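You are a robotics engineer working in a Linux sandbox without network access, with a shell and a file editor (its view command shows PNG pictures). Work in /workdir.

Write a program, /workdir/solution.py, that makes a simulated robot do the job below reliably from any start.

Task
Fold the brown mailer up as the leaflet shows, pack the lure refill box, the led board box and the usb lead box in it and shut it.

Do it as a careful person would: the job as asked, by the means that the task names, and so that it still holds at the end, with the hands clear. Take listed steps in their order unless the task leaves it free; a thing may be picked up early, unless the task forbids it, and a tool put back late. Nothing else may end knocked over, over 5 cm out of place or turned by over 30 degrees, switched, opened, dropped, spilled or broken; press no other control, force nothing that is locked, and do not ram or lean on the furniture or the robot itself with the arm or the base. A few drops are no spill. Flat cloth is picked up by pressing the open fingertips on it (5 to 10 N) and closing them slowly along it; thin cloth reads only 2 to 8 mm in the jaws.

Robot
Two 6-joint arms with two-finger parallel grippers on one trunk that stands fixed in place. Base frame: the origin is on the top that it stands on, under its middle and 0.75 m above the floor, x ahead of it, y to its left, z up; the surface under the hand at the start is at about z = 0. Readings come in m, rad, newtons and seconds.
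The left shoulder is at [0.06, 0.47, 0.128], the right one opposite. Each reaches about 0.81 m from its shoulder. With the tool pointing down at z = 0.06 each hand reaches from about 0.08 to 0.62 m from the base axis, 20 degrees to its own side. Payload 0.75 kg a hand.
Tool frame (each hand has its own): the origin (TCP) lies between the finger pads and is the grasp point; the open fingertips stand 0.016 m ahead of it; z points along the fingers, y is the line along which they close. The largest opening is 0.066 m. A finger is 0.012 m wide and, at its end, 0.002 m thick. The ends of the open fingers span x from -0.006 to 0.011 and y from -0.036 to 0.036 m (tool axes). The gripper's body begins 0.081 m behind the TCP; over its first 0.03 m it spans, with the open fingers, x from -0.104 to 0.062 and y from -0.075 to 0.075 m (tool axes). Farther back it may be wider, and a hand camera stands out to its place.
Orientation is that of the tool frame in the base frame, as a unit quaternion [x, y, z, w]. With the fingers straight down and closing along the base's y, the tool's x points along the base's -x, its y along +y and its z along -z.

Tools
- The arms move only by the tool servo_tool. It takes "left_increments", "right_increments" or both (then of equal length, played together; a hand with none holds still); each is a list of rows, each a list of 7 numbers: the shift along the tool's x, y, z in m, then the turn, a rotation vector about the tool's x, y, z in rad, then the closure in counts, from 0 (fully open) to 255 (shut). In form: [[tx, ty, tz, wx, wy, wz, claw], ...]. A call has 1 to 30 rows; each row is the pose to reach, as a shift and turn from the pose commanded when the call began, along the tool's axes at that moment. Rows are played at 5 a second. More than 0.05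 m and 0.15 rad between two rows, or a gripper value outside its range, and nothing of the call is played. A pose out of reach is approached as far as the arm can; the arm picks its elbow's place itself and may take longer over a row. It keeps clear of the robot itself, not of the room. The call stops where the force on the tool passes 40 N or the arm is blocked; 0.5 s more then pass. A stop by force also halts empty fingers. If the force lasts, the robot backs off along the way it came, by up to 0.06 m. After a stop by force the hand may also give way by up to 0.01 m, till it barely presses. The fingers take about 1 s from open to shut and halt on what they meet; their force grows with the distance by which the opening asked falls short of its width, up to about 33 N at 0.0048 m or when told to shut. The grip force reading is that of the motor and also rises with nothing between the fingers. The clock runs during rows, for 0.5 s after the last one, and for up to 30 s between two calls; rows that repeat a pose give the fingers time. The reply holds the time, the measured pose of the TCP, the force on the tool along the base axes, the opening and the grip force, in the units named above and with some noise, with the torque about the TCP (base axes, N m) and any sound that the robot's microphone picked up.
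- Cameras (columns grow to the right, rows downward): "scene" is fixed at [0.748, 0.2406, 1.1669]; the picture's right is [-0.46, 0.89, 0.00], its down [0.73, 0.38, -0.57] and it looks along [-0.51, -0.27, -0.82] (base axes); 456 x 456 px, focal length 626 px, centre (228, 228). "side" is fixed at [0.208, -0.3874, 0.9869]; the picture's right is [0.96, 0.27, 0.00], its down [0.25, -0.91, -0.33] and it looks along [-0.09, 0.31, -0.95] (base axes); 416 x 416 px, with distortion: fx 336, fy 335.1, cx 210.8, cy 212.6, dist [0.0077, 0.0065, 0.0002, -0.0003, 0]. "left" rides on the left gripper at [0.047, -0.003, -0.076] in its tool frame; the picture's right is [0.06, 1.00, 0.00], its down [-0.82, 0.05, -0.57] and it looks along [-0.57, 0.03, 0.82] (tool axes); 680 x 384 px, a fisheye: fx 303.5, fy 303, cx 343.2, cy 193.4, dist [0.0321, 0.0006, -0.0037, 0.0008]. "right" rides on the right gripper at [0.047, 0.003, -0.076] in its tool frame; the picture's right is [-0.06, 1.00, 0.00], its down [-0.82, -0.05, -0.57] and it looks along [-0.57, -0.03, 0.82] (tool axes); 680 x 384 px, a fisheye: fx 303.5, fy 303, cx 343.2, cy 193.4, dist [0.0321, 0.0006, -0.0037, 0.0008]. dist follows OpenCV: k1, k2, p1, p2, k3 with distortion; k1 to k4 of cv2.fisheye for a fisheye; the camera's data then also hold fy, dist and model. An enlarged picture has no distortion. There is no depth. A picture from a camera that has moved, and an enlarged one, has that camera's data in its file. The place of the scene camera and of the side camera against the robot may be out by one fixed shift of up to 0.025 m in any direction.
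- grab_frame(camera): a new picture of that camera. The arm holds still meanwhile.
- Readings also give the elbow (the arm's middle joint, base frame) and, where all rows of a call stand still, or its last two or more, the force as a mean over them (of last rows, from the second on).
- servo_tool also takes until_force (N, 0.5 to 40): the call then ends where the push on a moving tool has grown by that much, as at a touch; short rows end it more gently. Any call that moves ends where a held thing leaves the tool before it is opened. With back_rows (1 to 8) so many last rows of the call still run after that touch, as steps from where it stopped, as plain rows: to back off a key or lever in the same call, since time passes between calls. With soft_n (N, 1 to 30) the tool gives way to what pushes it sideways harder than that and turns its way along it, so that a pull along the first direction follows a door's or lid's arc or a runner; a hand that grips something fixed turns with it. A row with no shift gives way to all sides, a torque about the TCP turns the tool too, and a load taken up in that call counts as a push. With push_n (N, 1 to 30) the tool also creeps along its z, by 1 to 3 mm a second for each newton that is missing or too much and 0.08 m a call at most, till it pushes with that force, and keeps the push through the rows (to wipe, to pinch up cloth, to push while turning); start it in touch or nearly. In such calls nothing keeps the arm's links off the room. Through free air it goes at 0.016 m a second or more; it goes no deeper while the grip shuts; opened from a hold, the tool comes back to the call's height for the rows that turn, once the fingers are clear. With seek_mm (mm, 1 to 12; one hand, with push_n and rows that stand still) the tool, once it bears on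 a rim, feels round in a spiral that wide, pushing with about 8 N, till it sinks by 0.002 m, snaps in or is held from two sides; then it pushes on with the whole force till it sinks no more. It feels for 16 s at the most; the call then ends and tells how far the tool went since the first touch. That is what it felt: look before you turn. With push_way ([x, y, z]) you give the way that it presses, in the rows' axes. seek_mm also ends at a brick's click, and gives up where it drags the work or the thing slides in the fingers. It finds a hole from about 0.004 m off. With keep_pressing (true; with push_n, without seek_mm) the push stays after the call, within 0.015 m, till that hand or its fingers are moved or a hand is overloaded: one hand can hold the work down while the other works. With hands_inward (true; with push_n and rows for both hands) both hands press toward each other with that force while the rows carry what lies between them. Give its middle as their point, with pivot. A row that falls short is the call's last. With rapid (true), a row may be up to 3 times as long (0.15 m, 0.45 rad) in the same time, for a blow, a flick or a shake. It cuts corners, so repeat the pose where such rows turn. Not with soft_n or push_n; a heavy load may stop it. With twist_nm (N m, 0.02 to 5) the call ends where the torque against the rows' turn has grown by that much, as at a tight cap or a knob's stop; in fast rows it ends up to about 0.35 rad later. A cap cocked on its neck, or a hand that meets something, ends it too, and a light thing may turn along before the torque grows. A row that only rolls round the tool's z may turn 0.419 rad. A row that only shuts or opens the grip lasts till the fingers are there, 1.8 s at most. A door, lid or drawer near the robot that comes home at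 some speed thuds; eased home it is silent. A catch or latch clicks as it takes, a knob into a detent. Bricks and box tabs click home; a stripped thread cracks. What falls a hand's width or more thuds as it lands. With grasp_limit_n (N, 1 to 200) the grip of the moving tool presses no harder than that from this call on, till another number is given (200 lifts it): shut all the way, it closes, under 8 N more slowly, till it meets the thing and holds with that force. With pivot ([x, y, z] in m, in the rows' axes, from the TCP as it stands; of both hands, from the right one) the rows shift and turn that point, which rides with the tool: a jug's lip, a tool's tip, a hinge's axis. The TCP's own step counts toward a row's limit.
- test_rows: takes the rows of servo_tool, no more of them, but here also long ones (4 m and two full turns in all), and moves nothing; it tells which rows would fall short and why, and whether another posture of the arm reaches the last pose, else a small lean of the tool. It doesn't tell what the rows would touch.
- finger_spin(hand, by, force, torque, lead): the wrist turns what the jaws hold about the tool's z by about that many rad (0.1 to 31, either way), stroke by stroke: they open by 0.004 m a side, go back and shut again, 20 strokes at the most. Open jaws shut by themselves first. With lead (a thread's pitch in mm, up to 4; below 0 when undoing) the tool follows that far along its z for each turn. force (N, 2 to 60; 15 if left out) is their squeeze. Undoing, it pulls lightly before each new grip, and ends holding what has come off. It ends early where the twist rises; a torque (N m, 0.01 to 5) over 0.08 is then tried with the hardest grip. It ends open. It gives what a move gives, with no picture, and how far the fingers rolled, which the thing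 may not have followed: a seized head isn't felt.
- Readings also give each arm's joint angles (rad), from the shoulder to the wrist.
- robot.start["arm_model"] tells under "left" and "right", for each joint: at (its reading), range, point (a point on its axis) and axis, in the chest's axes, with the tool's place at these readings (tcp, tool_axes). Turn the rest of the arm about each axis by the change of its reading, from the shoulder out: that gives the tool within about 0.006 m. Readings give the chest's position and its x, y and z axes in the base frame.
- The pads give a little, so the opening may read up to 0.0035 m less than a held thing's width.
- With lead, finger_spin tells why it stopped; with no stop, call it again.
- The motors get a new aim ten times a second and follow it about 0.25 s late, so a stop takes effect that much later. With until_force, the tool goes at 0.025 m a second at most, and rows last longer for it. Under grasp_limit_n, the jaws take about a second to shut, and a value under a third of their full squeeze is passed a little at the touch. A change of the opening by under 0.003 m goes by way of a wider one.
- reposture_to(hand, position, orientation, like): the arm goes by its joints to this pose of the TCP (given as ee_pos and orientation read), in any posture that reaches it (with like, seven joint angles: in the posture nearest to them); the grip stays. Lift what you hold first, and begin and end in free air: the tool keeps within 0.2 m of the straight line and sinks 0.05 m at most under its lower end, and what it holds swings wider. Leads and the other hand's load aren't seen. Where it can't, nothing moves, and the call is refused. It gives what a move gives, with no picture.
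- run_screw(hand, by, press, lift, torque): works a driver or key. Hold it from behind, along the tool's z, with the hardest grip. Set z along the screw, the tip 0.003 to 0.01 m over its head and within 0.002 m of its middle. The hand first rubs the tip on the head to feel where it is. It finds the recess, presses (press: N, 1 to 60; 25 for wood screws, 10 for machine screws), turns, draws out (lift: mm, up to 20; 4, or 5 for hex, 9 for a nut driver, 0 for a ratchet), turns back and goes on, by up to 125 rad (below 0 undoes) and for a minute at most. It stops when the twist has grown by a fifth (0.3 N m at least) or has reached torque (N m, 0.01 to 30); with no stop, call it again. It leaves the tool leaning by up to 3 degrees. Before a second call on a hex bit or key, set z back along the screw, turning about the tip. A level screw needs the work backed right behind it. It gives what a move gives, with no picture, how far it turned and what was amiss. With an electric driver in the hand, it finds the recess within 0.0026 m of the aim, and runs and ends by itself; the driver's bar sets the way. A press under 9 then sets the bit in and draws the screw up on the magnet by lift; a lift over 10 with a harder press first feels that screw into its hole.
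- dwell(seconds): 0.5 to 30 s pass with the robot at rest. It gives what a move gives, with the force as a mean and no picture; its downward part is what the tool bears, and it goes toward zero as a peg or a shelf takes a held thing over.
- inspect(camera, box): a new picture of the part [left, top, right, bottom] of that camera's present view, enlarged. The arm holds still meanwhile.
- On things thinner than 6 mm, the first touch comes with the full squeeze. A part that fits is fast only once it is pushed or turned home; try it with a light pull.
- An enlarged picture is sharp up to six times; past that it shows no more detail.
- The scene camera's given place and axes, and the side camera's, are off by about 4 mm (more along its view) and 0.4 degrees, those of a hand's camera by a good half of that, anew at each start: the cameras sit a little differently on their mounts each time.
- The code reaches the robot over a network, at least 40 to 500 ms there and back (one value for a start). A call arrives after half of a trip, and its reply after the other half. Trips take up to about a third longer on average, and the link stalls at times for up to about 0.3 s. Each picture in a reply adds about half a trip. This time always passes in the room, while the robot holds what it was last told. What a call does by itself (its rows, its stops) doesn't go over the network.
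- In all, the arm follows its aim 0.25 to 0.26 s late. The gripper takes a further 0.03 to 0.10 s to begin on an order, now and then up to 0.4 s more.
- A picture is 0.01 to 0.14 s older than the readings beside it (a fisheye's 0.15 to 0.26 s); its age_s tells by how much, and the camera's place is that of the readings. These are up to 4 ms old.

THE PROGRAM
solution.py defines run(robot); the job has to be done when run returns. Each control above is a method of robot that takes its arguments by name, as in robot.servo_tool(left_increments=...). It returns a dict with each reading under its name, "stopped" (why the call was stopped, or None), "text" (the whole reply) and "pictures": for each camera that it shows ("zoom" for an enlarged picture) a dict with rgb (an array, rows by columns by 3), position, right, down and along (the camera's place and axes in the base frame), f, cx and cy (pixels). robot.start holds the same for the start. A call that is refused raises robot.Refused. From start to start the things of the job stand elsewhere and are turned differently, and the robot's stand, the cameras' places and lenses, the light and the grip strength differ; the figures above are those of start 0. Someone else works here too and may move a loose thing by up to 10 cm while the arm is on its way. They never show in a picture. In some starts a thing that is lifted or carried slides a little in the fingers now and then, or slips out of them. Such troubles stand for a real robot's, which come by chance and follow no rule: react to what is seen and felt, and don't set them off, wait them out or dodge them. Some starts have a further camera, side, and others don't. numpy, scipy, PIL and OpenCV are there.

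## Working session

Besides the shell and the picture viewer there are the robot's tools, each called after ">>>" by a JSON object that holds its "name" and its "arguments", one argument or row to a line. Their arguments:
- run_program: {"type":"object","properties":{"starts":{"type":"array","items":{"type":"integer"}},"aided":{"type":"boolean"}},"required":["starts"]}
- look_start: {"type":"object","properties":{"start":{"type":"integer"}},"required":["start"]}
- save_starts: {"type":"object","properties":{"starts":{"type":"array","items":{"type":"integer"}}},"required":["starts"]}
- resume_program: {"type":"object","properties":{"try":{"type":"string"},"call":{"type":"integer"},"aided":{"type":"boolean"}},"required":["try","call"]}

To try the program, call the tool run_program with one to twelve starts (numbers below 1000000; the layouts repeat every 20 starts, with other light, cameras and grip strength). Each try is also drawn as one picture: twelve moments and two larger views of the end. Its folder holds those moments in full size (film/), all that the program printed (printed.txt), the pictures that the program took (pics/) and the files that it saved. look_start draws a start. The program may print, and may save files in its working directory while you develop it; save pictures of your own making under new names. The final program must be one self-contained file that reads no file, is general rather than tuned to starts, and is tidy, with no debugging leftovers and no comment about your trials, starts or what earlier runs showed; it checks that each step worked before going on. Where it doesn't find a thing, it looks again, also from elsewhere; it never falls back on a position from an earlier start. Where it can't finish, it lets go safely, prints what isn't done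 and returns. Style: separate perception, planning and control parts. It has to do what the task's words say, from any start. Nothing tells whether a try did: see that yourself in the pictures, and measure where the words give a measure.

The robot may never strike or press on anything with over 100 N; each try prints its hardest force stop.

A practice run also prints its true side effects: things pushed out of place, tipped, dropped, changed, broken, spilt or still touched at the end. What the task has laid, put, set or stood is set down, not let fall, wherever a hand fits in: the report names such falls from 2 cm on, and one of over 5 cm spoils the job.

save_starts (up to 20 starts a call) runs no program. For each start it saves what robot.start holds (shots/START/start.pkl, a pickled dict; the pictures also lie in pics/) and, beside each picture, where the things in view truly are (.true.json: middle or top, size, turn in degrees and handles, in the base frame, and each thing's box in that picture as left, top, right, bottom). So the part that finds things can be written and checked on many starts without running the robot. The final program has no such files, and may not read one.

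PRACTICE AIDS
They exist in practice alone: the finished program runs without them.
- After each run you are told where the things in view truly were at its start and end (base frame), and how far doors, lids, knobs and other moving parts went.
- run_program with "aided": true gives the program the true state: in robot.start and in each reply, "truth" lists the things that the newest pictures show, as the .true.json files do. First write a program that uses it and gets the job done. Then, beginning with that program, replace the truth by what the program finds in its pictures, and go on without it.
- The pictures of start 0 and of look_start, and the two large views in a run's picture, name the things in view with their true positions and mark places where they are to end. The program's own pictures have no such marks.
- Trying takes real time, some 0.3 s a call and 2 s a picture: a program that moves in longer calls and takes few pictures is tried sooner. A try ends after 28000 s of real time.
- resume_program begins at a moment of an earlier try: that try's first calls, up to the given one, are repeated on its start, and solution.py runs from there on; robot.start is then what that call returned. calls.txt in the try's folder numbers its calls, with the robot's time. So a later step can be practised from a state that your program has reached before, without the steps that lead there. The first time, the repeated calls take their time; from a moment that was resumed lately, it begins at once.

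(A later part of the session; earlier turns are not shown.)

```bash
cd /workdir; for s in 8 4; do grep -v "glance sh\|plan\|^  File\|^    [a-z~^]" runs/045_start$s/out.txt | cut -c1-120; done
```

```text
TRIAL front 3 4 4 15 (4, 6, 8, 10, 12)
   grip     wall   0.0 op 65.8 A  -6.8  1.8 B  58.9 -0.7 F [-6. -8. 21.] g 3.2
   2        wall   0.8 op 65.4 A -10.6  2.1 B  54.8  0.5 F [-8. -6. 12.] g 1.2
   4        wall   3.0 op 65.3 A -11.5  2.0 B  53.8  2.7 F [-7. -6. 13.] g 2.1
   6        wall   4.8 op 65.3 A -11.8  2.1 B  53.4  4.8 F [-3. -5. 14.] g 0.9
   8        wall   7.0 op 65.1 A -11.8  2.1 B  53.1  7.1 F [-7. -6. 14.] g 2.9
   10       wall   8.7 op 64.6 A -11.7  2.2 B  52.6  9.1 F [-6. -6. 12.] g 3.0
   12       wall  10.5 op 64.5 A -11.8  2.1 B  52.1 11.0 F [-5. -6. 14.] g 2.7
TRIAL front 3 6 6 15 (7, 9, 11, 13)
   grip     wall   0.0 op 65.1 A  -7.1  1.7 B  57.9 -0.9 F [-10.  -7.  24.] g 7.2
   2        wall   0.9 op 64.2 A  -9.6  2.2 B  54.6  0.4 F [-6. -6. 12.] g 4.4
   7        wall   5.8 op 63.9 A -11.6  2.2 B  52.2  5.9 F [-6. -6. 11.] g 6.4
   9        wall   7.7 op 63.9 A -11.7  2.0 B  52.0  7.8 F [-2. -6. 12.] g 6.4
   11       wall   9.4 op 63.7 A -12.0  2.1 B  51.2  9.7 F [-5. -7. 12.] g 5.9
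   13       wall   0.1 op 63.6 A -12.1  2.2 B  50.8 12.0 F [-2. -6. 11.] g 5.6
TRIAL front 3 7.5 12 15 (5, 10, 13)
   grip     wall   0.0 op 60.9 A  -6.3  1.6 B  54.5 -0.9 F [-4. -7. 19.] g 6.4
   2        wall   1.1 op 60.7 A -11.0  1.9 B  49.7  0.5 F [-10.  -6.  10.] g 5.5
   5        wall   3.9 op 60.6 A -11.2  1.8 B  49.4  3.6 F [-9. -6.  7.] g 10.2
   10       wall   8.5 op 60.6 A -11.7  2.1 B  48.6  8.5 F [-11.  -5.   9.] g 9.9
   13       wall  11.4 op 60.3 A -12.2  2.4 B  47.4 11.8 F [-9. -5.  9.] g 10.2
TRIAL front 3 7.5 12 23 (5, 10, 13)
   grip     wall   0.0 op 61.4 A  -6.1  1.4 B  55.2 -1.1 F [-11.  -9.  30.] g 5.8
   2        wall   0.8 op 60.6 A  -7.9  1.8 B  52.6  0.4 F [-9. -7. 14.] g 9.0
   5        wall   3.4 op 60.6 A  -8.3  1.8 B  52.3  3.2 F [-11.  -9.  15.] g 9.5
   10       wall   8.0 op 60.6 A  -8.5  1.9 B  51.8  8.0 F [-11.  -9.  14.] g 9.5
   13       wall  10.9 op 60.6 A  -8.8  1.9 B  51.1 11.0 F [-11.  -9.  13.] g 10.3
TRIAL front 3 7.5 20 23 (5, 10, 13)
   grip     wall   0.0 op 64.9 A  -9.4  1.6 B  55.5 -1.1 F [-11.  -9.  29.] g 5.7
   2        wall   0.9 op 64.5 A -10.2  1.7 B  54.3  0.1 F [-11.  -9.  13.] g 4.6
   5        wall   4.1 op 57.5 A  -7.4  2.3 B  50.1  3.9 F [-10. -10.  14.] g 13.7
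   10       wall   8.6 op 57.5 A  -7.7  2.4 B  49.4  8.5 F [-6. -9. 14.] g 14.2
   13       wall  11.4 op 57.2 A  -9.7  2.8 B  46.8 11.8 F [-8. -7. 13.] g 12.4
TRIAL front 3 7.5 9 23 (8, 11, 14, 17, 20, 26)
   grip     wall   0.0 op 64.9 A  -9.9  1.3 B  54.9 -1.3 F [-10.  -9.  28.] g 6.3
   2        wall   0.9 op 64.7 A -10.8  1.8 B  53.9  0.2 F [-10.  -8.  14.] g 5.5
   8        wall   7.0 op 64.1 A -12.0  2.1 B  51.9  7.1 F [-11.  -7.  14.] g 8.8
   11       wall   9.9 op 64.1 A -12.2  1.7 B  51.4  9.6 F [-7. -8. 14.] g 8.6
   14       wall  12.2 op 64.2 A -13.4  2.0 B  49.9 12.6 F [-7. -8. 11.] g 7.4
   17       wall  15.3 op 63.4 A -13.2  2.0 B  48.7 15.6 F [-3. -8. 16.] g 7.0
   20       wall  18.1 op 63.6 A -13.2  1.8 B  48.2 18.5 F [-0. -8. 23.] g 6.7
   26       wall  23.9 op 63.2 A -13.5  2.0 B  45.6 24.3 F [12. -9. 25.] g 5.5
TRIAL ('wing', -1) 3 7.5 9 18 (8, 14, 20, 30)
 slide L:x=-40,y=20,azi=0,lea=0,rol=120 [ 290.5  -59.1 -114.2] -> [ 230.5  220.9 -114.2] 15
   grip     wall   0.1 op 65.3 A -14.9  3.4 B  50.3  0.8 F [-4. 14. 23.] g 7.2
   2        wall   1.4 op 65.0 A -16.2  3.2 B  48.8  1.8 F [-6.  0. 18.] g 6.9
   8        wall   8.7 op 64.6 A -16.0  3.1 B  48.3  8.3 F [-7. -4. 19.] g 6.0
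   14       wall  15.9 op 64.3 A -16.6  3.6 B  46.6 15.3 F [-9. -3. 18.] g 8.4
   20       wall  22.4 op 63.6 A -16.5  3.9 B  44.7 21.0 F [-8. -1. 18.] g 6.5
   30       wall  34.2 op 62.2 A -17.1  3.9 B  39.0 30.7 F [-11.  -7.  21.] g 7.1
TRIAL front 3 4 4 15 (4, 6, 8, 10, 12)
   grip     wall   0.0 op 65.2 A -16.2  2.3 B  49.0 -0.6 F [ 1. -4. 21.] g 4.2
   2        wall   1.5 op 64.8 A -17.2  2.4 B  47.6  1.3 F [  4. -10.  11.] g 3.4
   4        wall   3.5 op 64.7 A -19.2  2.3 B  45.5  3.3 F [ 4. -9. 11.] g 3.1
   6        wall   5.0 op 64.7 A -19.2  2.4 B  45.5  5.0 F [ 5. -9.  9.] g 3.2
   8        wall   7.4 op 64.5 A -20.0  2.5 B  44.3  7.7 F [ 5. -8. 10.] g 3.3
   10       wall   8.8 op 64.5 A -21.0  2.4 B  43.1  9.3 F [ 4. -9.  9.] g 2.5
   12       wall  10.9 op 64.4 A -21.3  2.5 B  42.5 11.6 F [ 4. -8. 10.] g 3.1
TRIAL front 3 6 6 15 (7, 9, 11, 13)
   grip     wall   0.0 op 64.6 A -15.4  2.1 B  49.1 -0.6 F [ 2. -7. 24.] g 6.1
   2        wall   1.5 op 64.1 A -17.4  2.2 B  46.7  1.0 F [ 4. -8.  9.] g 4.3
   7        wall   6.0 op 63.2 A -18.0  2.4 B  45.1  5.9 F [ 4. -9.  9.] g 6.3
   9        wall   7.8 op 63.1 A -19.1  2.6 B  43.8  8.3 F [ 5. -9.  9.] g 5.5
   11       wall   9.9 op 63.0 A -19.4  2.5 B  43.1 10.4 F [ 4. -8. 11.] g 6.7
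   13       wall  11.4 op 62.9 A -20.4  2.7 B  41.8 12.6 F [ 4. -8.  8.] g 4.8
TRIAL front 3 7.5 12 15 (5, 10, 13)
   grip     wall   0.0 op 63.1 A -15.2  3.1 B  47.9  0.6 F [ 1. -6. 26.] g 5.9
   2        wall   1.4 op 62.0 A -17.1  3.2 B  44.9  2.3 F [ 4. -9. 10.] g 6.7
   5        wall   4.1 op 58.3 A -16.1  3.4 B  42.2  5.3 F [ 5. -9.  8.] g 9.3
   10       wall   8.2 op 57.6 A -17.2  3.6 B  40.1  9.6 F [ 4. -8.  8.] g 7.0
   13       wall  10.8 op 57.3 A -17.8  4.1 B  38.8 12.9 F [ 4. -8. 10.] g 6.9
TRIAL front 3 7.5 12 23 (5, 10, 13)
   grip     wall   0.0 op 64.5 A -16.0  3.0 B  48.4  0.5 F [ 0. -4. 35.] g 4.6
   2        wall   1.5 op 64.1 A -16.9  2.8 B  47.2  2.1 F [  4. -10.  15.] g 7.4
   5        wall   4.0 op 63.1 A -18.0  3.2 B  45.1  5.1 F [  5. -10.  14.] g 11.2
   10       wall   8.0 op 60.9 A -20.0  3.4 B  40.5  9.9 F [ 3. -9. 15.] g 12.5
   13       wall  10.9 op 60.9 A -20.1  3.1 B  40.0 12.5 F [  3. -10.  14.] g 12.2
TRIAL front 3 7.5 20 23 (5, 10, 13)
   TEXT 81 ['stopped in row 11 (right hand): the force on the tool passed its limit at 44 N (the readings are from after
[81] set STOPPED r tip [-28.4 -72.4   2.2] err [0. 0. 0.] F [1. 0. 5.] op 65.4
   grip     wall   0.0 op 65.4 A -16.7  4.3 B  48.6  1.8 F [1. 0. 5.] g 0.1
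   2        wall   0.3 op 65.0 A -16.5  3.8 B  48.5  2.0 F [ 1. -3. 37.] g 12.4
   5        wall   4.6 op 61.6 A -13.5  4.2 B  48.1  6.6 F [-3. -4. 14.] g 12.2
   10       wall   8.7 op 60.2 A -13.2  4.2 B  46.6 11.0 F [-1. -7. 15.] g 8.9
   13       wall  11.5 op 60.2 A -13.3  4.1 B  46.1 13.9 F [ 0. -7. 14.] g 8.9
TRIAL front 3 7.5 9 23 (8, 11, 14, 17, 20, 26)
   grip     wall   0.1 op 65.7 A -14.0  4.0 B  51.7  1.7 F [-0. -3. 36.] g 7.0
   2        wall   1.6 op 65.4 A -13.9  3.9 B  51.5  3.2 F [-0. -7. 16.] g 6.4
   8        wall   7.8 op 65.1 A -14.7  3.9 B  50.2 10.0 F [ 0. -7. 15.] g 7.1
   11       wall  10.2 op 65.1 A -14.7  4.1 B  49.8 12.6 F [-0. -9. 14.] g 6.9
   14       wall  13.4 op 64.8 A -14.7  4.1 B  49.0 15.9 F [ 0. -6. 14.] g 8.1
   17       wall  16.3 op 64.7 A -14.8  4.4 B  48.2 19.1 F [ 0. -7. 14.] g 7.6
   20       wall  19.4 op 64.4 A -15.0  4.6 B  46.8 22.5 F [ 1. -9. 14.] g 7.8
   26       wall   4.1 op 52.8 A -16.0  4.6 B  33.0 24.1 F [ 0. -2. 14.] g 0.0
TRIAL ('wing', -1) 3 7.5 9 18 (8, 14, 20, 30)
 slide R:x=40,y=20,azi=0,lea=0,rol=240 [ 173.9 -197.4  116.5] -> [353.9 -97.4 116.5] 10
   grip     wall   0.3 op 65.5 A -17.6  2.5 B  47.8  0.2 F [-11.   1.  35.] g 6.8
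   2        wall   2.1 op 65.3 A -21.4  2.7 B  43.9  1.9 F [-10.   6.  17.] g 6.0
   8        wall   9.1 op 64.6 A -22.3  2.6 B  42.1  8.4 F [-8.  7. 16.] g 7.3
   14       wall  15.1 op 64.4 A -23.7  3.1 B  39.6 15.1 F [-9.  6. 14.] g 7.8
   20       wall  22.8 op 63.6 A -24.3  3.2 B  36.5 21.8 F [-9.  4. 15.] g 7.9
   30       wall  34.3 op 62.7 A -25.3  3.6 B  30.9 31.5 F [-9.  5. 18.] g 7.0
```

```bash
cd /workdir && W=210 ./lg 043 8 "call 149" | sed -n '1,/call 311/p'
```

```text
== FW=86 BW=89 LFE=-9 LBE=-15 call 149 t=344 cpu=21 | BW=88 FW=87? LBE=-16 LFE=-10? RBE=-16 RFE=-10 | [222, 13, 2] -70 t0
 slide L:alo=40,asi=0,fli=-1 [220.1   5.6 -70.5] -> [440.1 165.6 -90.5] 12
  [152] NO sh0.52 mv [-1.7  1.3 -0.2] BAD FW=79/87 RFE=0/-10 FW~90
  [155] glance sh0.86 mv [-0.5 -0.3  0.1]
[157] grip l tip [-38.2 -60.8  40.8] err [ 0.1 -1.1 -3.6] F [ 5. -0. -0.] op 1.9
  [161] glance sh0.87 mv [-1.1 -0.8  0.2] FW~1
 slide L:alo=40,asi=0,fli=1 [439.2 166.8 -90.4] -> [ 359.2  186.8 -110.4] 5
  [163] glance sh0.87 mv [2.3 1.1 0.3]
[165] grip l tip [-41.9 -61.   42.9] err [-0.2 -0.7 -1.5] F [-1. -2. -0.] op 2.0
  [169] glance sh0.88 mv [ 1.7  1.9 -0.1] FW~1
 plan ('fold', ('back ear', -1)) 1.38 L:azi=165,lea=51,rol=180,fol=0.3,ris=0 R:x=120,y=-25,azi=330,lea=16,rol=90 11s
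  [174] glance sh0.87 mv [-0.2 -0.   0.1] BAD RBE=0/-16
[177] grip r tip [123.7 -20.3   1.7] err [ 2.6  3.1 -1.9] F [-15.  -1.  18.] op 0.3
[179] fold l tip [-52.8  47.1  30.3] err [-2.5 -0.7 -0.3] F [-1.  2. -1.] op 0.2
    snap 180 | BW=75 FW=83 LBE=159 LFE=-10? RBE=-16 RFE=-10 | [360, 188, 2] -110 t0
  [186] glance sh0.86 mv [ 5.5 -0.4  0.3] BAD RBE=0/-16 LBE~5
== FW=83 BW=75 LFE=-9 LBE=92 RFE=-9 call 186 t=439 cpu=33 | BW=75? FW=83? LBE=92 LFE=-10 RBE=-16 RFE=-10 | [360, 187, 2] -110 t0
 plan ('fold', ('front ear', -1)) 0.97 L:asi=105,swi=0,fli=1 R:x=120,y=-25,azi=0,lea=16,rol=45 0s
  [191] glance sh0.85 mv [-0.6  0.1 -0. ] BAD RBE=0/-16
[194] grip r tip [125.  -21.2   1.8] err [ 3.5  2.5 -2.5] F [-12.   1.  20.] op 0.3
[196] fold l tip [-58.  -56.2  30.5] err [-0.5 -0.8 -1.7] F [ 2.  4. -1.] op 10.6
    snap 197 | BW=75? FW=93 LBE=92 RBE=-16 RFE=-10 | [368, 174, 2] -115 t0
  [203] NO sh0.83 mv [10.  16.7 -7.3] BAD LFE=104/2 RBE=0/-16 LFE~52
  [208] seen sh0.89 mv [10.7 13.8 -7.2] LFE~1
== FW=88 BW=75 LBE=93 RFE=-10 RBE=-15 call 208 t=489 cpu=36 | BW=75? FW=87? LBE=92? LFE=2 RBE=-16? RFE=-10? | [372, 172, 2] -117 t0
 plan ('fold', ('front ear', -1)) 0.59 L:asi=90,swi=0,fli=1 R:x=120,y=-25,azi=0,lea=16,rol=315 0s
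  [212] glance sh0.91 mv [-0.6  2.2  0.1]
[215] grip r tip [124.5 -22.7   1.9] err [ 3.1  3.3 -2.3] F [-9. -2. 19.] op 0.1
[217] fold l tip [-91.8 -44.2  39. ] err [-34.5   9.5   7.4] F [-24.   8.   8.] op 9.2
    snap 218 | BW=75? FW=105 LBE=92 LFE=17 LOW=-3 RBE=-14 RFE=-16 ROW=4 | [375, 156, 8] -121 t4
  [224] NO sh0.51 mv [ 5.7 23.1 -9.2] BAD LFE=84/16 LFE~90 LBE~90 LIW~90 RBE~90
  [229] seen sh0.87 mv [15.5 20.2 -9.5] LFE~2
== FW=88 BW=84 LFE=17 LBE=93 RFE=-10 RBE=-14 call 229 t=538 cpu=39 | BW=83? FW=87? LBE=92? LFE=16? RBE=-14? RFE=-10? | [384, 148, 2] -127 t0
 plan ('fold', ('front ear', -1)) 0.59 L:asi=90,swi=0,fli=1 R:x=120,y=-25,azi=30,lea=16,rol=270 0s
  [233] glance sh0.94 mv [0.5 1.4 0.1]
[236] grip r tip [123.1 -22.8   1.6] err [ 2.   3.5 -2. ] F [-12.  -4.  20.] op 0.0
[238] fold l tip [-62.8 -54.1  28.4] err [-6.2  1.1 -3.1] F [-5.  6.  0.] op 7.6
    snap 239 | BW=83 FW=86 LBE=92 LFE=172 RBE=-14 RFE=-10 | [382, 143, 2] -127 t1
  [245] glance sh0.86 mv [4.9 1.5 0.2] BAD LFE=96/101 LFE~2
== FW=83 BW=84 LFE=96 LBE=94 RFE=-9 RBE=-14 call 245 t=575 cpu=41 | BW=83? FW=82 LBE=92 LFE=101 RBE=-14 RFE=-10 | [382, 143, 2] -126 t0
 slide L:alo=40,asi=0,fli=-1 [ 379.9  135.9 -126.6] -> [299.9 135.9  43.4] 18
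  [248] glance sh0.73 mv [ 0.7 -1.1 -0. ] BAD LFE=96/101
[250] grip l tip [-38.4 -63.8  43.3] err [-0.  -2.1 -0.9] F [-0. -3. -0.] op 2.1
  [255] glance sh0.81 mv [-4.  -0.7 -0.6] BAD LFE=96/101 FW~1
 plan ('fold', ('back ear', 1)) 0.95 L:azi=30,lea=58,rol=270,fol=0.45,ris=20 R:x=-120,y=-25,azi=270,lea=16,rol=0 9s
   TEXT 256 ['right hand out of reach, approached as far as the arm can: row 26 (row 26: the arm would meet the other arm; short by 0.027 m and 0.087 rad)']
   TEXT 257 ['right hand out of reach, approached as far as the arm can: row 6 (row 6: the arm would meet the other arm; short by 0.013 m and 0.0 rad)']
  no travel ['right', 'left'] ((25,),)
   TEXT 258 ['right hand out of reach, approached as far as the arm can: row 1 (row 1: the arm would meet the other arm; short by 0.021 m and 0.07 rad)']
   TEXT 259 ['right hand out of reach, approached as far as the arm can: row 9 (row 9: the arm would meet the other arm; short by 0.025 m and 0.017 rad)']
  no travel ['right', 'left'] ()
   TEXT 260 ['right hand out of reach, approached as far as the arm can: row 2 (row 2: the arm would meet the other arm; short by 0.025 m and 0.017 rad)']
  [267] glance sh0.89 mv [-2.1  1.2  0.1]
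[270] grip r tip [-112.1  -49.6    2.5] err [  7.8 -22.5  -1.6] F [4. 2. 9.] op 0.0
[272] fold l tip [53.1 47.7 27.9] err [ 3.   0.7 -1.8] F [ 2. -5. -0.] op 0.1
    snap 273 | BW=75 FW=82 LBE=92 LFE=102 LOW=2 RBE=132 RFE=-10 RLW=121 | [283, 143, 4] 50 t2
  [279] glance sh0.91 mv [-6.6 13.   7.3] BAD LBE=96/92 RLW=0/69 RBE~2
== FW=79 BW=74 LFE=100 LBE=96 RFE=-12 RBE=74 call 279 t=673 cpu=54 | BW=75? FW=79 LBE=92 LFE=101 RBE=76 RFE=-10 RLW=69 | [282, 144, 2] 50 t0
 plan ('fold', ('back ear', 1)) 0.6 L:azi=345,lea=44,rol=270,fol=0.3,ris=20 R:x=-120,y=-25,azi=0,lea=0,rol=270 0s
  [283] glance sh0.84 mv [-0.3  0.7  0.1] BAD RLW=0/69
[286] grip r tip [-112.9  -43.8    2.2] err [  7.  -16.8  -0.8] F [ 2.  1. 11.] op 0.0
[288] fold l tip [51.7 53.1 28.6] err [ 2.4  0.2 -0.9] F [ 0. -5. -1.] op 0.1
    snap 289 | BW=63 FW=79 LBE=92 LFE=101 RBE=166 RFE=-10 RLW=84 | [282, 144, 2] 51 t0
  [295] glance sh0.79 mv [-0.6  0.4  0.7] BAD RLW=0/69 RBE~3
== FW=80 BW=67 LFE=98 LBE=94 RFE=-13 RBE=98 call 295 t=702 cpu=55 | BW=63? FW=79? LBE=92 LFE=101 RBE=97 RFE=-10 RLW=69 | [281, 143, 2] 51 t0
 plan ('fold', ('front ear', 1)) 0.39 L:asi=90,swi=0,fli=-1 R:x=-120,y=-25,azi=0,lea=0,rol=90 0s
  [299] glance sh0.72 mv [-1.2 -0.3 -0.4] FW~90
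[302] grip r tip [-113.1  -36.6    1.8] err [  6.8 -13.   -1.3] F [ 4.  3. 13.] op 0.0
[304] fold l tip [ 58.7 -57.6  34.4] err [ 1.2 -0.3  2.6] F [ 1.  6. -0.] op 10.9
    snap 305 | BW=67 FW=74 LBE=92 LFE=101 RBE=97 RFE=172 RLW=69? | [276, 143, 2] 54 t0
  [311] glance sh0.87 mv [-3.   3.6  2.6] RFE~1
== FW=74 BW=67 LFE=101 LBE=94 RFE=101 RBE=98 RLW=-48 call 311 t=741 cpu=59 | BW=67? FW=74 LBE=92 LFE=101 RBE=97 RFE=101 RLW=69? | [276, 143, 2] 53 t0
```

```bash
cd /workdir && sed -n '/^class Sight/,/^def relocate/p;/^Sight/,/^def relocate/p' src/d_vision.py | head -190; grep -n "^def \|^class " src/d_vision.py
```

```text
class Sight(namedtuple("Sight", "mailer share doubts")):
    def doubtful(self, creases):
        return [name for name in creases if self.doubts[name] > 9]


def measure(views, expected, before):
    """Fit the mailer's place and folds to the views; it is as expected, as it was before, or somewhere between.

    The doubts tell for each crease by how many degrees its angle may be off.
    """
    angles, earlier = (vec(*(mailer.folds[name] for name in CREASES)) for mailer in (expected, before))
    back = inverse(expected.place) @ before.place
    change = np.concatenate([back[:2, 3], [heading(back)], earlier - angles, np.zeros(2 * len(views))])
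    spread = np.concatenate([[5, 5, 0.03], 0.003 + 0.02 * np.minimum(10 * np.abs(angles), 1 + np.abs(angles)), np.full(2 * len(views), 0.002)])
    spread += np.minimum(0.3 * np.abs(change), 3 * spread + 0.2)
    cameras, cuts = [view.pose for view in views], [3, 3 + len(CREASES)]

    def unpack(x):
        shift, bends, pans = np.split(x, cuts)
        return (expected.moved(expected.place @ planar(*shift)).folded(dict(zip(CREASES, angles + bends))),
                [camera @ pose(turn([*pan, 0])) for camera, pan in zip(cameras, pans.reshape(-1, 2))])

    def missed(fit):
        return (fit.met < 0.45 * fit.due - 4)[1:]

    def search(starts):
        return fit_best(views, unpack, spread, starts, 18, lambda fit: fit.share > 0.75 and not missed(fit).any())

    fit = search([share * change for share in (0, 0.4, 1)[:3 if change.any() else 1]])
    for crease in np.flatnonzero(missed(fit))[:2] if fit.share > 0.6 else ():
        spread[3 + crease] = 0.4
        fit = search([fit.x + rad(angle) * np.eye(len(spread))[3 + crease] for angle in (0, 20, -20, 42, -42)])
    deviations = np.degrees(np.sqrt(np.split(np.diag(fit.covariance), cuts)[1]))
    mailer = unpack(fit.x)[0]
    mailer = mailer.folded({name: 0.0 for name in CREASES if abs(mailer.folds[name]) < rad(2.5)})
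    return Sight(mailer, fit.share, dict(zip(CREASES, np.where(missed(fit), 90, 3 * deviations))))


# ---- Calibration of arms and cameras against the flat blank ----

Sighting = namedtuple("Sighting", "source read_q read_pose relative weights")
Sighting = namedtuple("Sighting", "source read_q read_pose relative weights")
TIP_CORNERS = np.array([(7.6, -33.3, TIP), (7.6, 33.3, TIP)])
TIP_CORNERS = np.array([(7.6, -33.3, TIP), (7.6, 33.3, TIP)])
FIXED_SPREAD = vec(12, 12, 12, .006, .006, .006)
FIXED_SPREAD = vec(12, 12, 12, .006, .006, .006)
SIGHTING_NOISE = vec(.4, .4, .4, .0012, .0012, .0012)
SIGHTING_NOISE = vec(.4, .4, .4, .0012, .0012, .0012)




def find_tips(view, mount):
def find_tips(view, mount):
    """The pixels of the far corners of the open fingertips in a hand camera's view."""
    """The pixels of the far corners of the open fingertips in a hand camera's view."""
    found = []
    found = []
    for expected, inward in zip(view.project(TIP_CORNERS, mount), (1, -1)):
    for expected, inward in zip(view.project(TIP_CORNERS, mount), (1, -1)):
        window = expected + np.stack(np.meshgrid(*[np.arange(-22, 22, 0.25)] * 2), -1)
        window = expected + np.stack(np.meshgrid(*[np.arange(-22, 22, 0.25)] * 2), -1)
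        grey = view.sample(view.rgb.mean(2), window)
        grey = view.sample(view.rgb.mean(2), window)
        finger = np.percentile(grey, 6)
        finger = np.percentile(grey, 6)
        level = min((finger + np.percentile(grey, 65)) / 2, 1.5 * finger + 15)
        level = min((finger + np.percentile(grey, 65)) / 2, 1.5 * finger + 15)
        _, regions = cv2.connectedComponents((grey < level).astype(np.uint8))
        _, regions = cv2.connectedComponents((grey < level).astype(np.uint8))
        dark = window[regions == np.bincount(regions[grey <= finger]).argmax()]
        dark = window[regions == np.bincount(regions[grey <= finger]).argmax()]
        found.append(dark[np.argsort(dark @ vec(inward, -1))[-6:]].mean(0))
        found.append(dark[np.argsort(dark @ vec(inward, -1))[-6:]].mean(0))
    return np.array(found)
    return np.array(found)




class Calibration:
class Calibration:
    """The errors of both arms and of the fixed cameras, as far as the sightings tell them."""
    """The errors of both arms and of the fixed cameras, as far as the sightings tell them."""


    SPREADS = {"left": Chain.SPREAD, "right": Chain.SPREAD, "scene": FIXED_SPREAD, "side": FIXED_SPREAD}
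    SPREADS = {"left": Chain.SPREAD, "right": Chain.SPREAD, "scene": FIXED_SPREAD, "side": FIXED_SPREAD}


    def __init__(self):
    def __init__(self):
        self.errors = {source: 0 * spread for source, spread in self.SPREADS.items()}
        self.errors = {source: 0 * spread for source, spread in self.SPREADS.items()}
        self.sightings = []
        self.sightings = []
        self.lenses, self.tips = {}, {side: [] for side in SHOULDERS}
        self.lenses, self.tips = {}, {side: [] for side in SHOULDERS}


    def camera(self, shot, errors=None):
    def camera(self, shot, errors=None):
        errors = (errors or self.errors)[shot.source]
        errors = (errors or self.errors)[shot.source]
        if shot.source in SHOULDERS:
        if shot.source in SHOULDERS:
            return Chain(shot.source, errors).camera(shot.read_q, shot.read_pose)
            return Chain(shot.source, errors).camera(shot.read_q, shot.read_pose)
        return nudged(shot.read_pose, errors)
        return nudged(shot.read_pose, errors)


    def count(self, source):
    def count(self, source):
        return sum(sighting.source == source for sighting in self.sightings)
        return sum(sighting.source == source for sighting in self.sightings)


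    def sight(self, view, blank):
    def sight(self, view, blank):
        """Fit one view of the flat blank and keep what it tells; gives the fit."""
        """Fit one view of the flat blank and keep what it tells; gives the fit."""
        guess, rough = self.camera(view), self.count(view.source) < 3
        guess, rough = self.camera(view), self.count(view.source) < 3
        spread = vec(10, 10, 10, .07, .07, .07) * (1 if rough else 0.5)
        spread = vec(10, 10, 10, .07, .07, .07) * (1 if rough else 0.5)
        if view.source in SHOULDERS:
        if view.source in SHOULDERS:
            reach, mount = 30, inverse(Chain(view.source).tool(view.read_q)) @ view.read_pose
            reach, mount = 30, inverse(Chain(view.source).tool(view.read_q)) @ view.read_pose
            self.lenses[view.source] = view, mount
            self.lenses[view.source] = view, mount
            self.tips[view.source].append(find_tips(view, mount))
            self.tips[view.source].append(find_tips(view, mount))
        else:
        else:
            reach, spread = 16, vec(12, 12, 12, .012, .012, .012)
            reach, spread = 16, vec(12, 12, 12, .012, .012, .012)


        def unpack(x):
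        def unpack(x):
            return blank, [nudged(guess, x)]
            return blank, [nudged(guess, x)]


        fit = fit_best([view], unpack, spread, likely_starts([view], unpack, spread, 200 if rough else 40, reach), reach)
        fit = fit_best([view], unpack, spread, likely_starts([view], unpack, spread, 200 if rough else 40, reach), reach)
        if fit.share > 0.7 and fit.met.sum() > 50:
        if fit.share > 0.7 and fit.met.sum() > 50:
            weights = np.linalg.cholesky(np.linalg.inv(fit.covariance + np.diag(SIGHTING_NOISE ** 2))).T
            weights = np.linalg.cholesky(np.linalg.inv(fit.covariance + np.diag(SIGHTING_NOISE ** 2))).T
            self.sightings.append(Sighting(view.source, view.read_q, view.read_pose, inverse(blank.place) @ view.pose, weights))
            self.sightings.append(Sighting(view.source, view.read_q, view.read_pose, inverse(blank.place) @ view.pose, weights))
        return fit
        return fit


    def solve(self, blank):
    def solve(self, blank):
        """Adjust all errors and the blank's place to the sightings; gives the blank."""
        """Adjust all errors and the blank's place to the sightings; gives the blank."""
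        spread = np.concatenate([*self.SPREADS.values(), [20, 20, 0.05]])
        spread = np.concatenate([*self.SPREADS.values(), [20, 20, 0.05]])
        cuts = np.cumsum([len(s) for s in self.SPREADS.values()])
        cuts = np.cumsum([len(s) for s in self.SPREADS.values()])


        def unpack(z):
        def unpack(z):
            *errors, (x, y, yaw) = np.split(z * spread, cuts)
            *errors, (x, y, yaw) = np.split(z * spread, cuts)
            return dict(zip(self.SPREADS, errors)), nudged(blank.place, vec(x, y, 0, 0, 0, yaw))
            return dict(zip(self.SPREADS, errors)), nudged(blank.place, vec(x, y, 0, 0, 0, yaw))


        def misses(z):
        def misses(z):
            errors, place = unpack(z)
            errors, place = unpack(z)
            blanks = [s.weights @ difference(self.camera(s, errors), place @ s.relative) for s in self.sightings]
            blanks = [s.weights @ difference(self.camera(s, errors), place @ s.relative) for s in self.sightings]
            tips = [2 * (view.project(TIP_CORNERS, nudged(mount, errors[side][12:])) - np.median(self.tips[side], 0)).ravel()
            tips = [2 * (view.project(TIP_CORNERS, nudged(mount, errors[side][12:])) - np.median(self.tips[side], 0)).ravel()
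                    for side, (view, mount) in self.lenses.items()]
                    for side, (view, mount) in self.lenses.items()]
            return np.concatenate([z, *blanks, *tips])
            return np.concatenate([z, *blanks, *tips])


7:class View:
80:def make_edges(spacing=5.0):
104:def first_hit(frames, eye, targets):
120:def outline_in(view, frames):
148:def find_steps(view, outline, reach):
169:class Fit(namedtuple("Fit", "x covariance met due")):
181:def fit_outline(views, unpack, spread, reaches, start):
223:def agreement(views, mailer, cameras, blur):
236:def fit_best(views, unpack, spread, starts, reach, enough=lambda fit: fit.share > 0.85):
249:def likely_starts(views, unpack, spread, count, reach):
256:class Sight(namedtuple("Sight", "mailer share doubts")):
261:def measure(views, expected, before):
302:def find_tips(view, mount):
316:class Calibration:
388:def contrast(view, pattern, places):
400:def place_grid(xs, ys, degrees):
405:def best_place(views, pattern_for, places, stride, swivel):
419:def rim_spots(half, gap, height, count):
426:def beyond_blank(xy):
430:def find_blank(views):
438:def relocate(views, mailer):
454:def find_board(views, blank):
466:def find_leaflet(views, blank):
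482:def find_parcel(views, parcel, near, reach, support):
```

```bash
cd /workdir; wc -l src/*.py; cat solution.py; ls
```

```text
   122 src/a_geometry.py
    93 src/b_mailer.py
   173 src/c_robot.py
   517 src/d_vision.py
   199 src/e_planning.py
   637 src/e_strokes.py
    84 src/e_tslides.py
   179 src/e_umoves.py
   167 src/f_control.py
   272 src/g_bench.py
   197 src/h_job.py
  2640 total
import sys; sys.path.insert(0,'/workdir')
from exp import *
def look(b,c,name,tag):
    b.robot.grab_frame(camera=c.side); t=b.robot.truth; a=b.arms[c.side]; f=c.strokes.ways.flip[c.index]
    T=inverse(b.mailer.place)@a.tool; o=PANELS[name].outward; h=PANELS[name].hinge
    A,B=(apply(T,finger_end(a.opening,s*f))-h for s in(-1,1)); w=t[tname(name)]
    log(f"   {tag:8s} wall {w['now']:5.1f}{'?'*(w['n']!=b.robot.n)} op {a.opening:.1f} A {A@o:5.1f} {A[2]+1.5:4.1f} B {B@o:5.1f} {B[2]+1.5:4.1f} F",(b.mailer.place[:3,:3].T@a.force).round(0),'g',b.robot.moved.get(c.side+'_gripper_force'))
def trial(b,name,places,tilt,G1,G2,P,angles,first=2):
    log('TRIAL',name,tilt,G1,G2,P,angles)
    pan=PANELS[name]
    mv,(_,c,_)=b.prepare([Move((name,),name,lambda sh:Step(scissors(sh,name,places,52,Pry(tilt,G1,3,G2,P))))])
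    if not b.hover(c): return
    b.take(c); look(b,c,name,'grip')
    k=c.keys(b.mailer.place,'grip')[0]; f=c.strokes.ways.flip[c.index]
    piv=apply(k.tool,finger_end(k.opening,-f)); ax=b.mailer.place[:3,:3]@pan.axis
    key=lambda a:k._replace(tool=pose(p=2.3*np.sin(rad(a))*Z)@about(piv,ax,rad(a))@k.tool)
    if first:
        b.driver.follow(c.side,[key(first)],9,hold=0); look(b,c,name,f'{first}')
    for a in angles:
        b.driver.follow(c.side,[key(a)],9,hold=0,grasp_limit_n=G2); look(b,c,name,f'{a}')
    b.driver.follow(c.side,[key(0)._replace(opening=OPEN,squeeze=0,force=k.force/3),key(0)._replace(tool=pose(p=20*Z)@k.tool,opening=OPEN,squeeze=0,force=NO_FORCE)],9)
    b.check([c.side],name)
@guarded
def run(robot):
    b=begin(robot,cls=Dev); b.loud=set(); b.survey(); b.robot.until=300
    F=(-62,-30,30,62)
    for tilt,G1,G2,P,an,first in [(3,4,4,15,(4,6,8,10,12),2),(3,6,6,15,(7,9,11,13),2),(3,7.5,12,15,(5,10,13),2),(3,7.5,12,23,(5,10,13),2),
        (3,7.5,20,23,(5,10,13),2),(3,7.5,9,23,(8,11,14,17,20,26),2)]:
        trial(b,'front',F,tilt,G1,G2,P,an,first)
    trial(b,('wing',-1),(185,),3,7.5,9,18,(8,14,20,30),2)
__pycache__
ctl.py
dev.py
ed.py
exp.py
harness.py
id1.py
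lg
lib.py
mock.py
my
o
ortho.py
pics
runs
shots
solution.py
src
start0
t1.py
t2.py
t3.py
t4.py
t5.py
t6.py
t7.py
t8.py
t9.py
```

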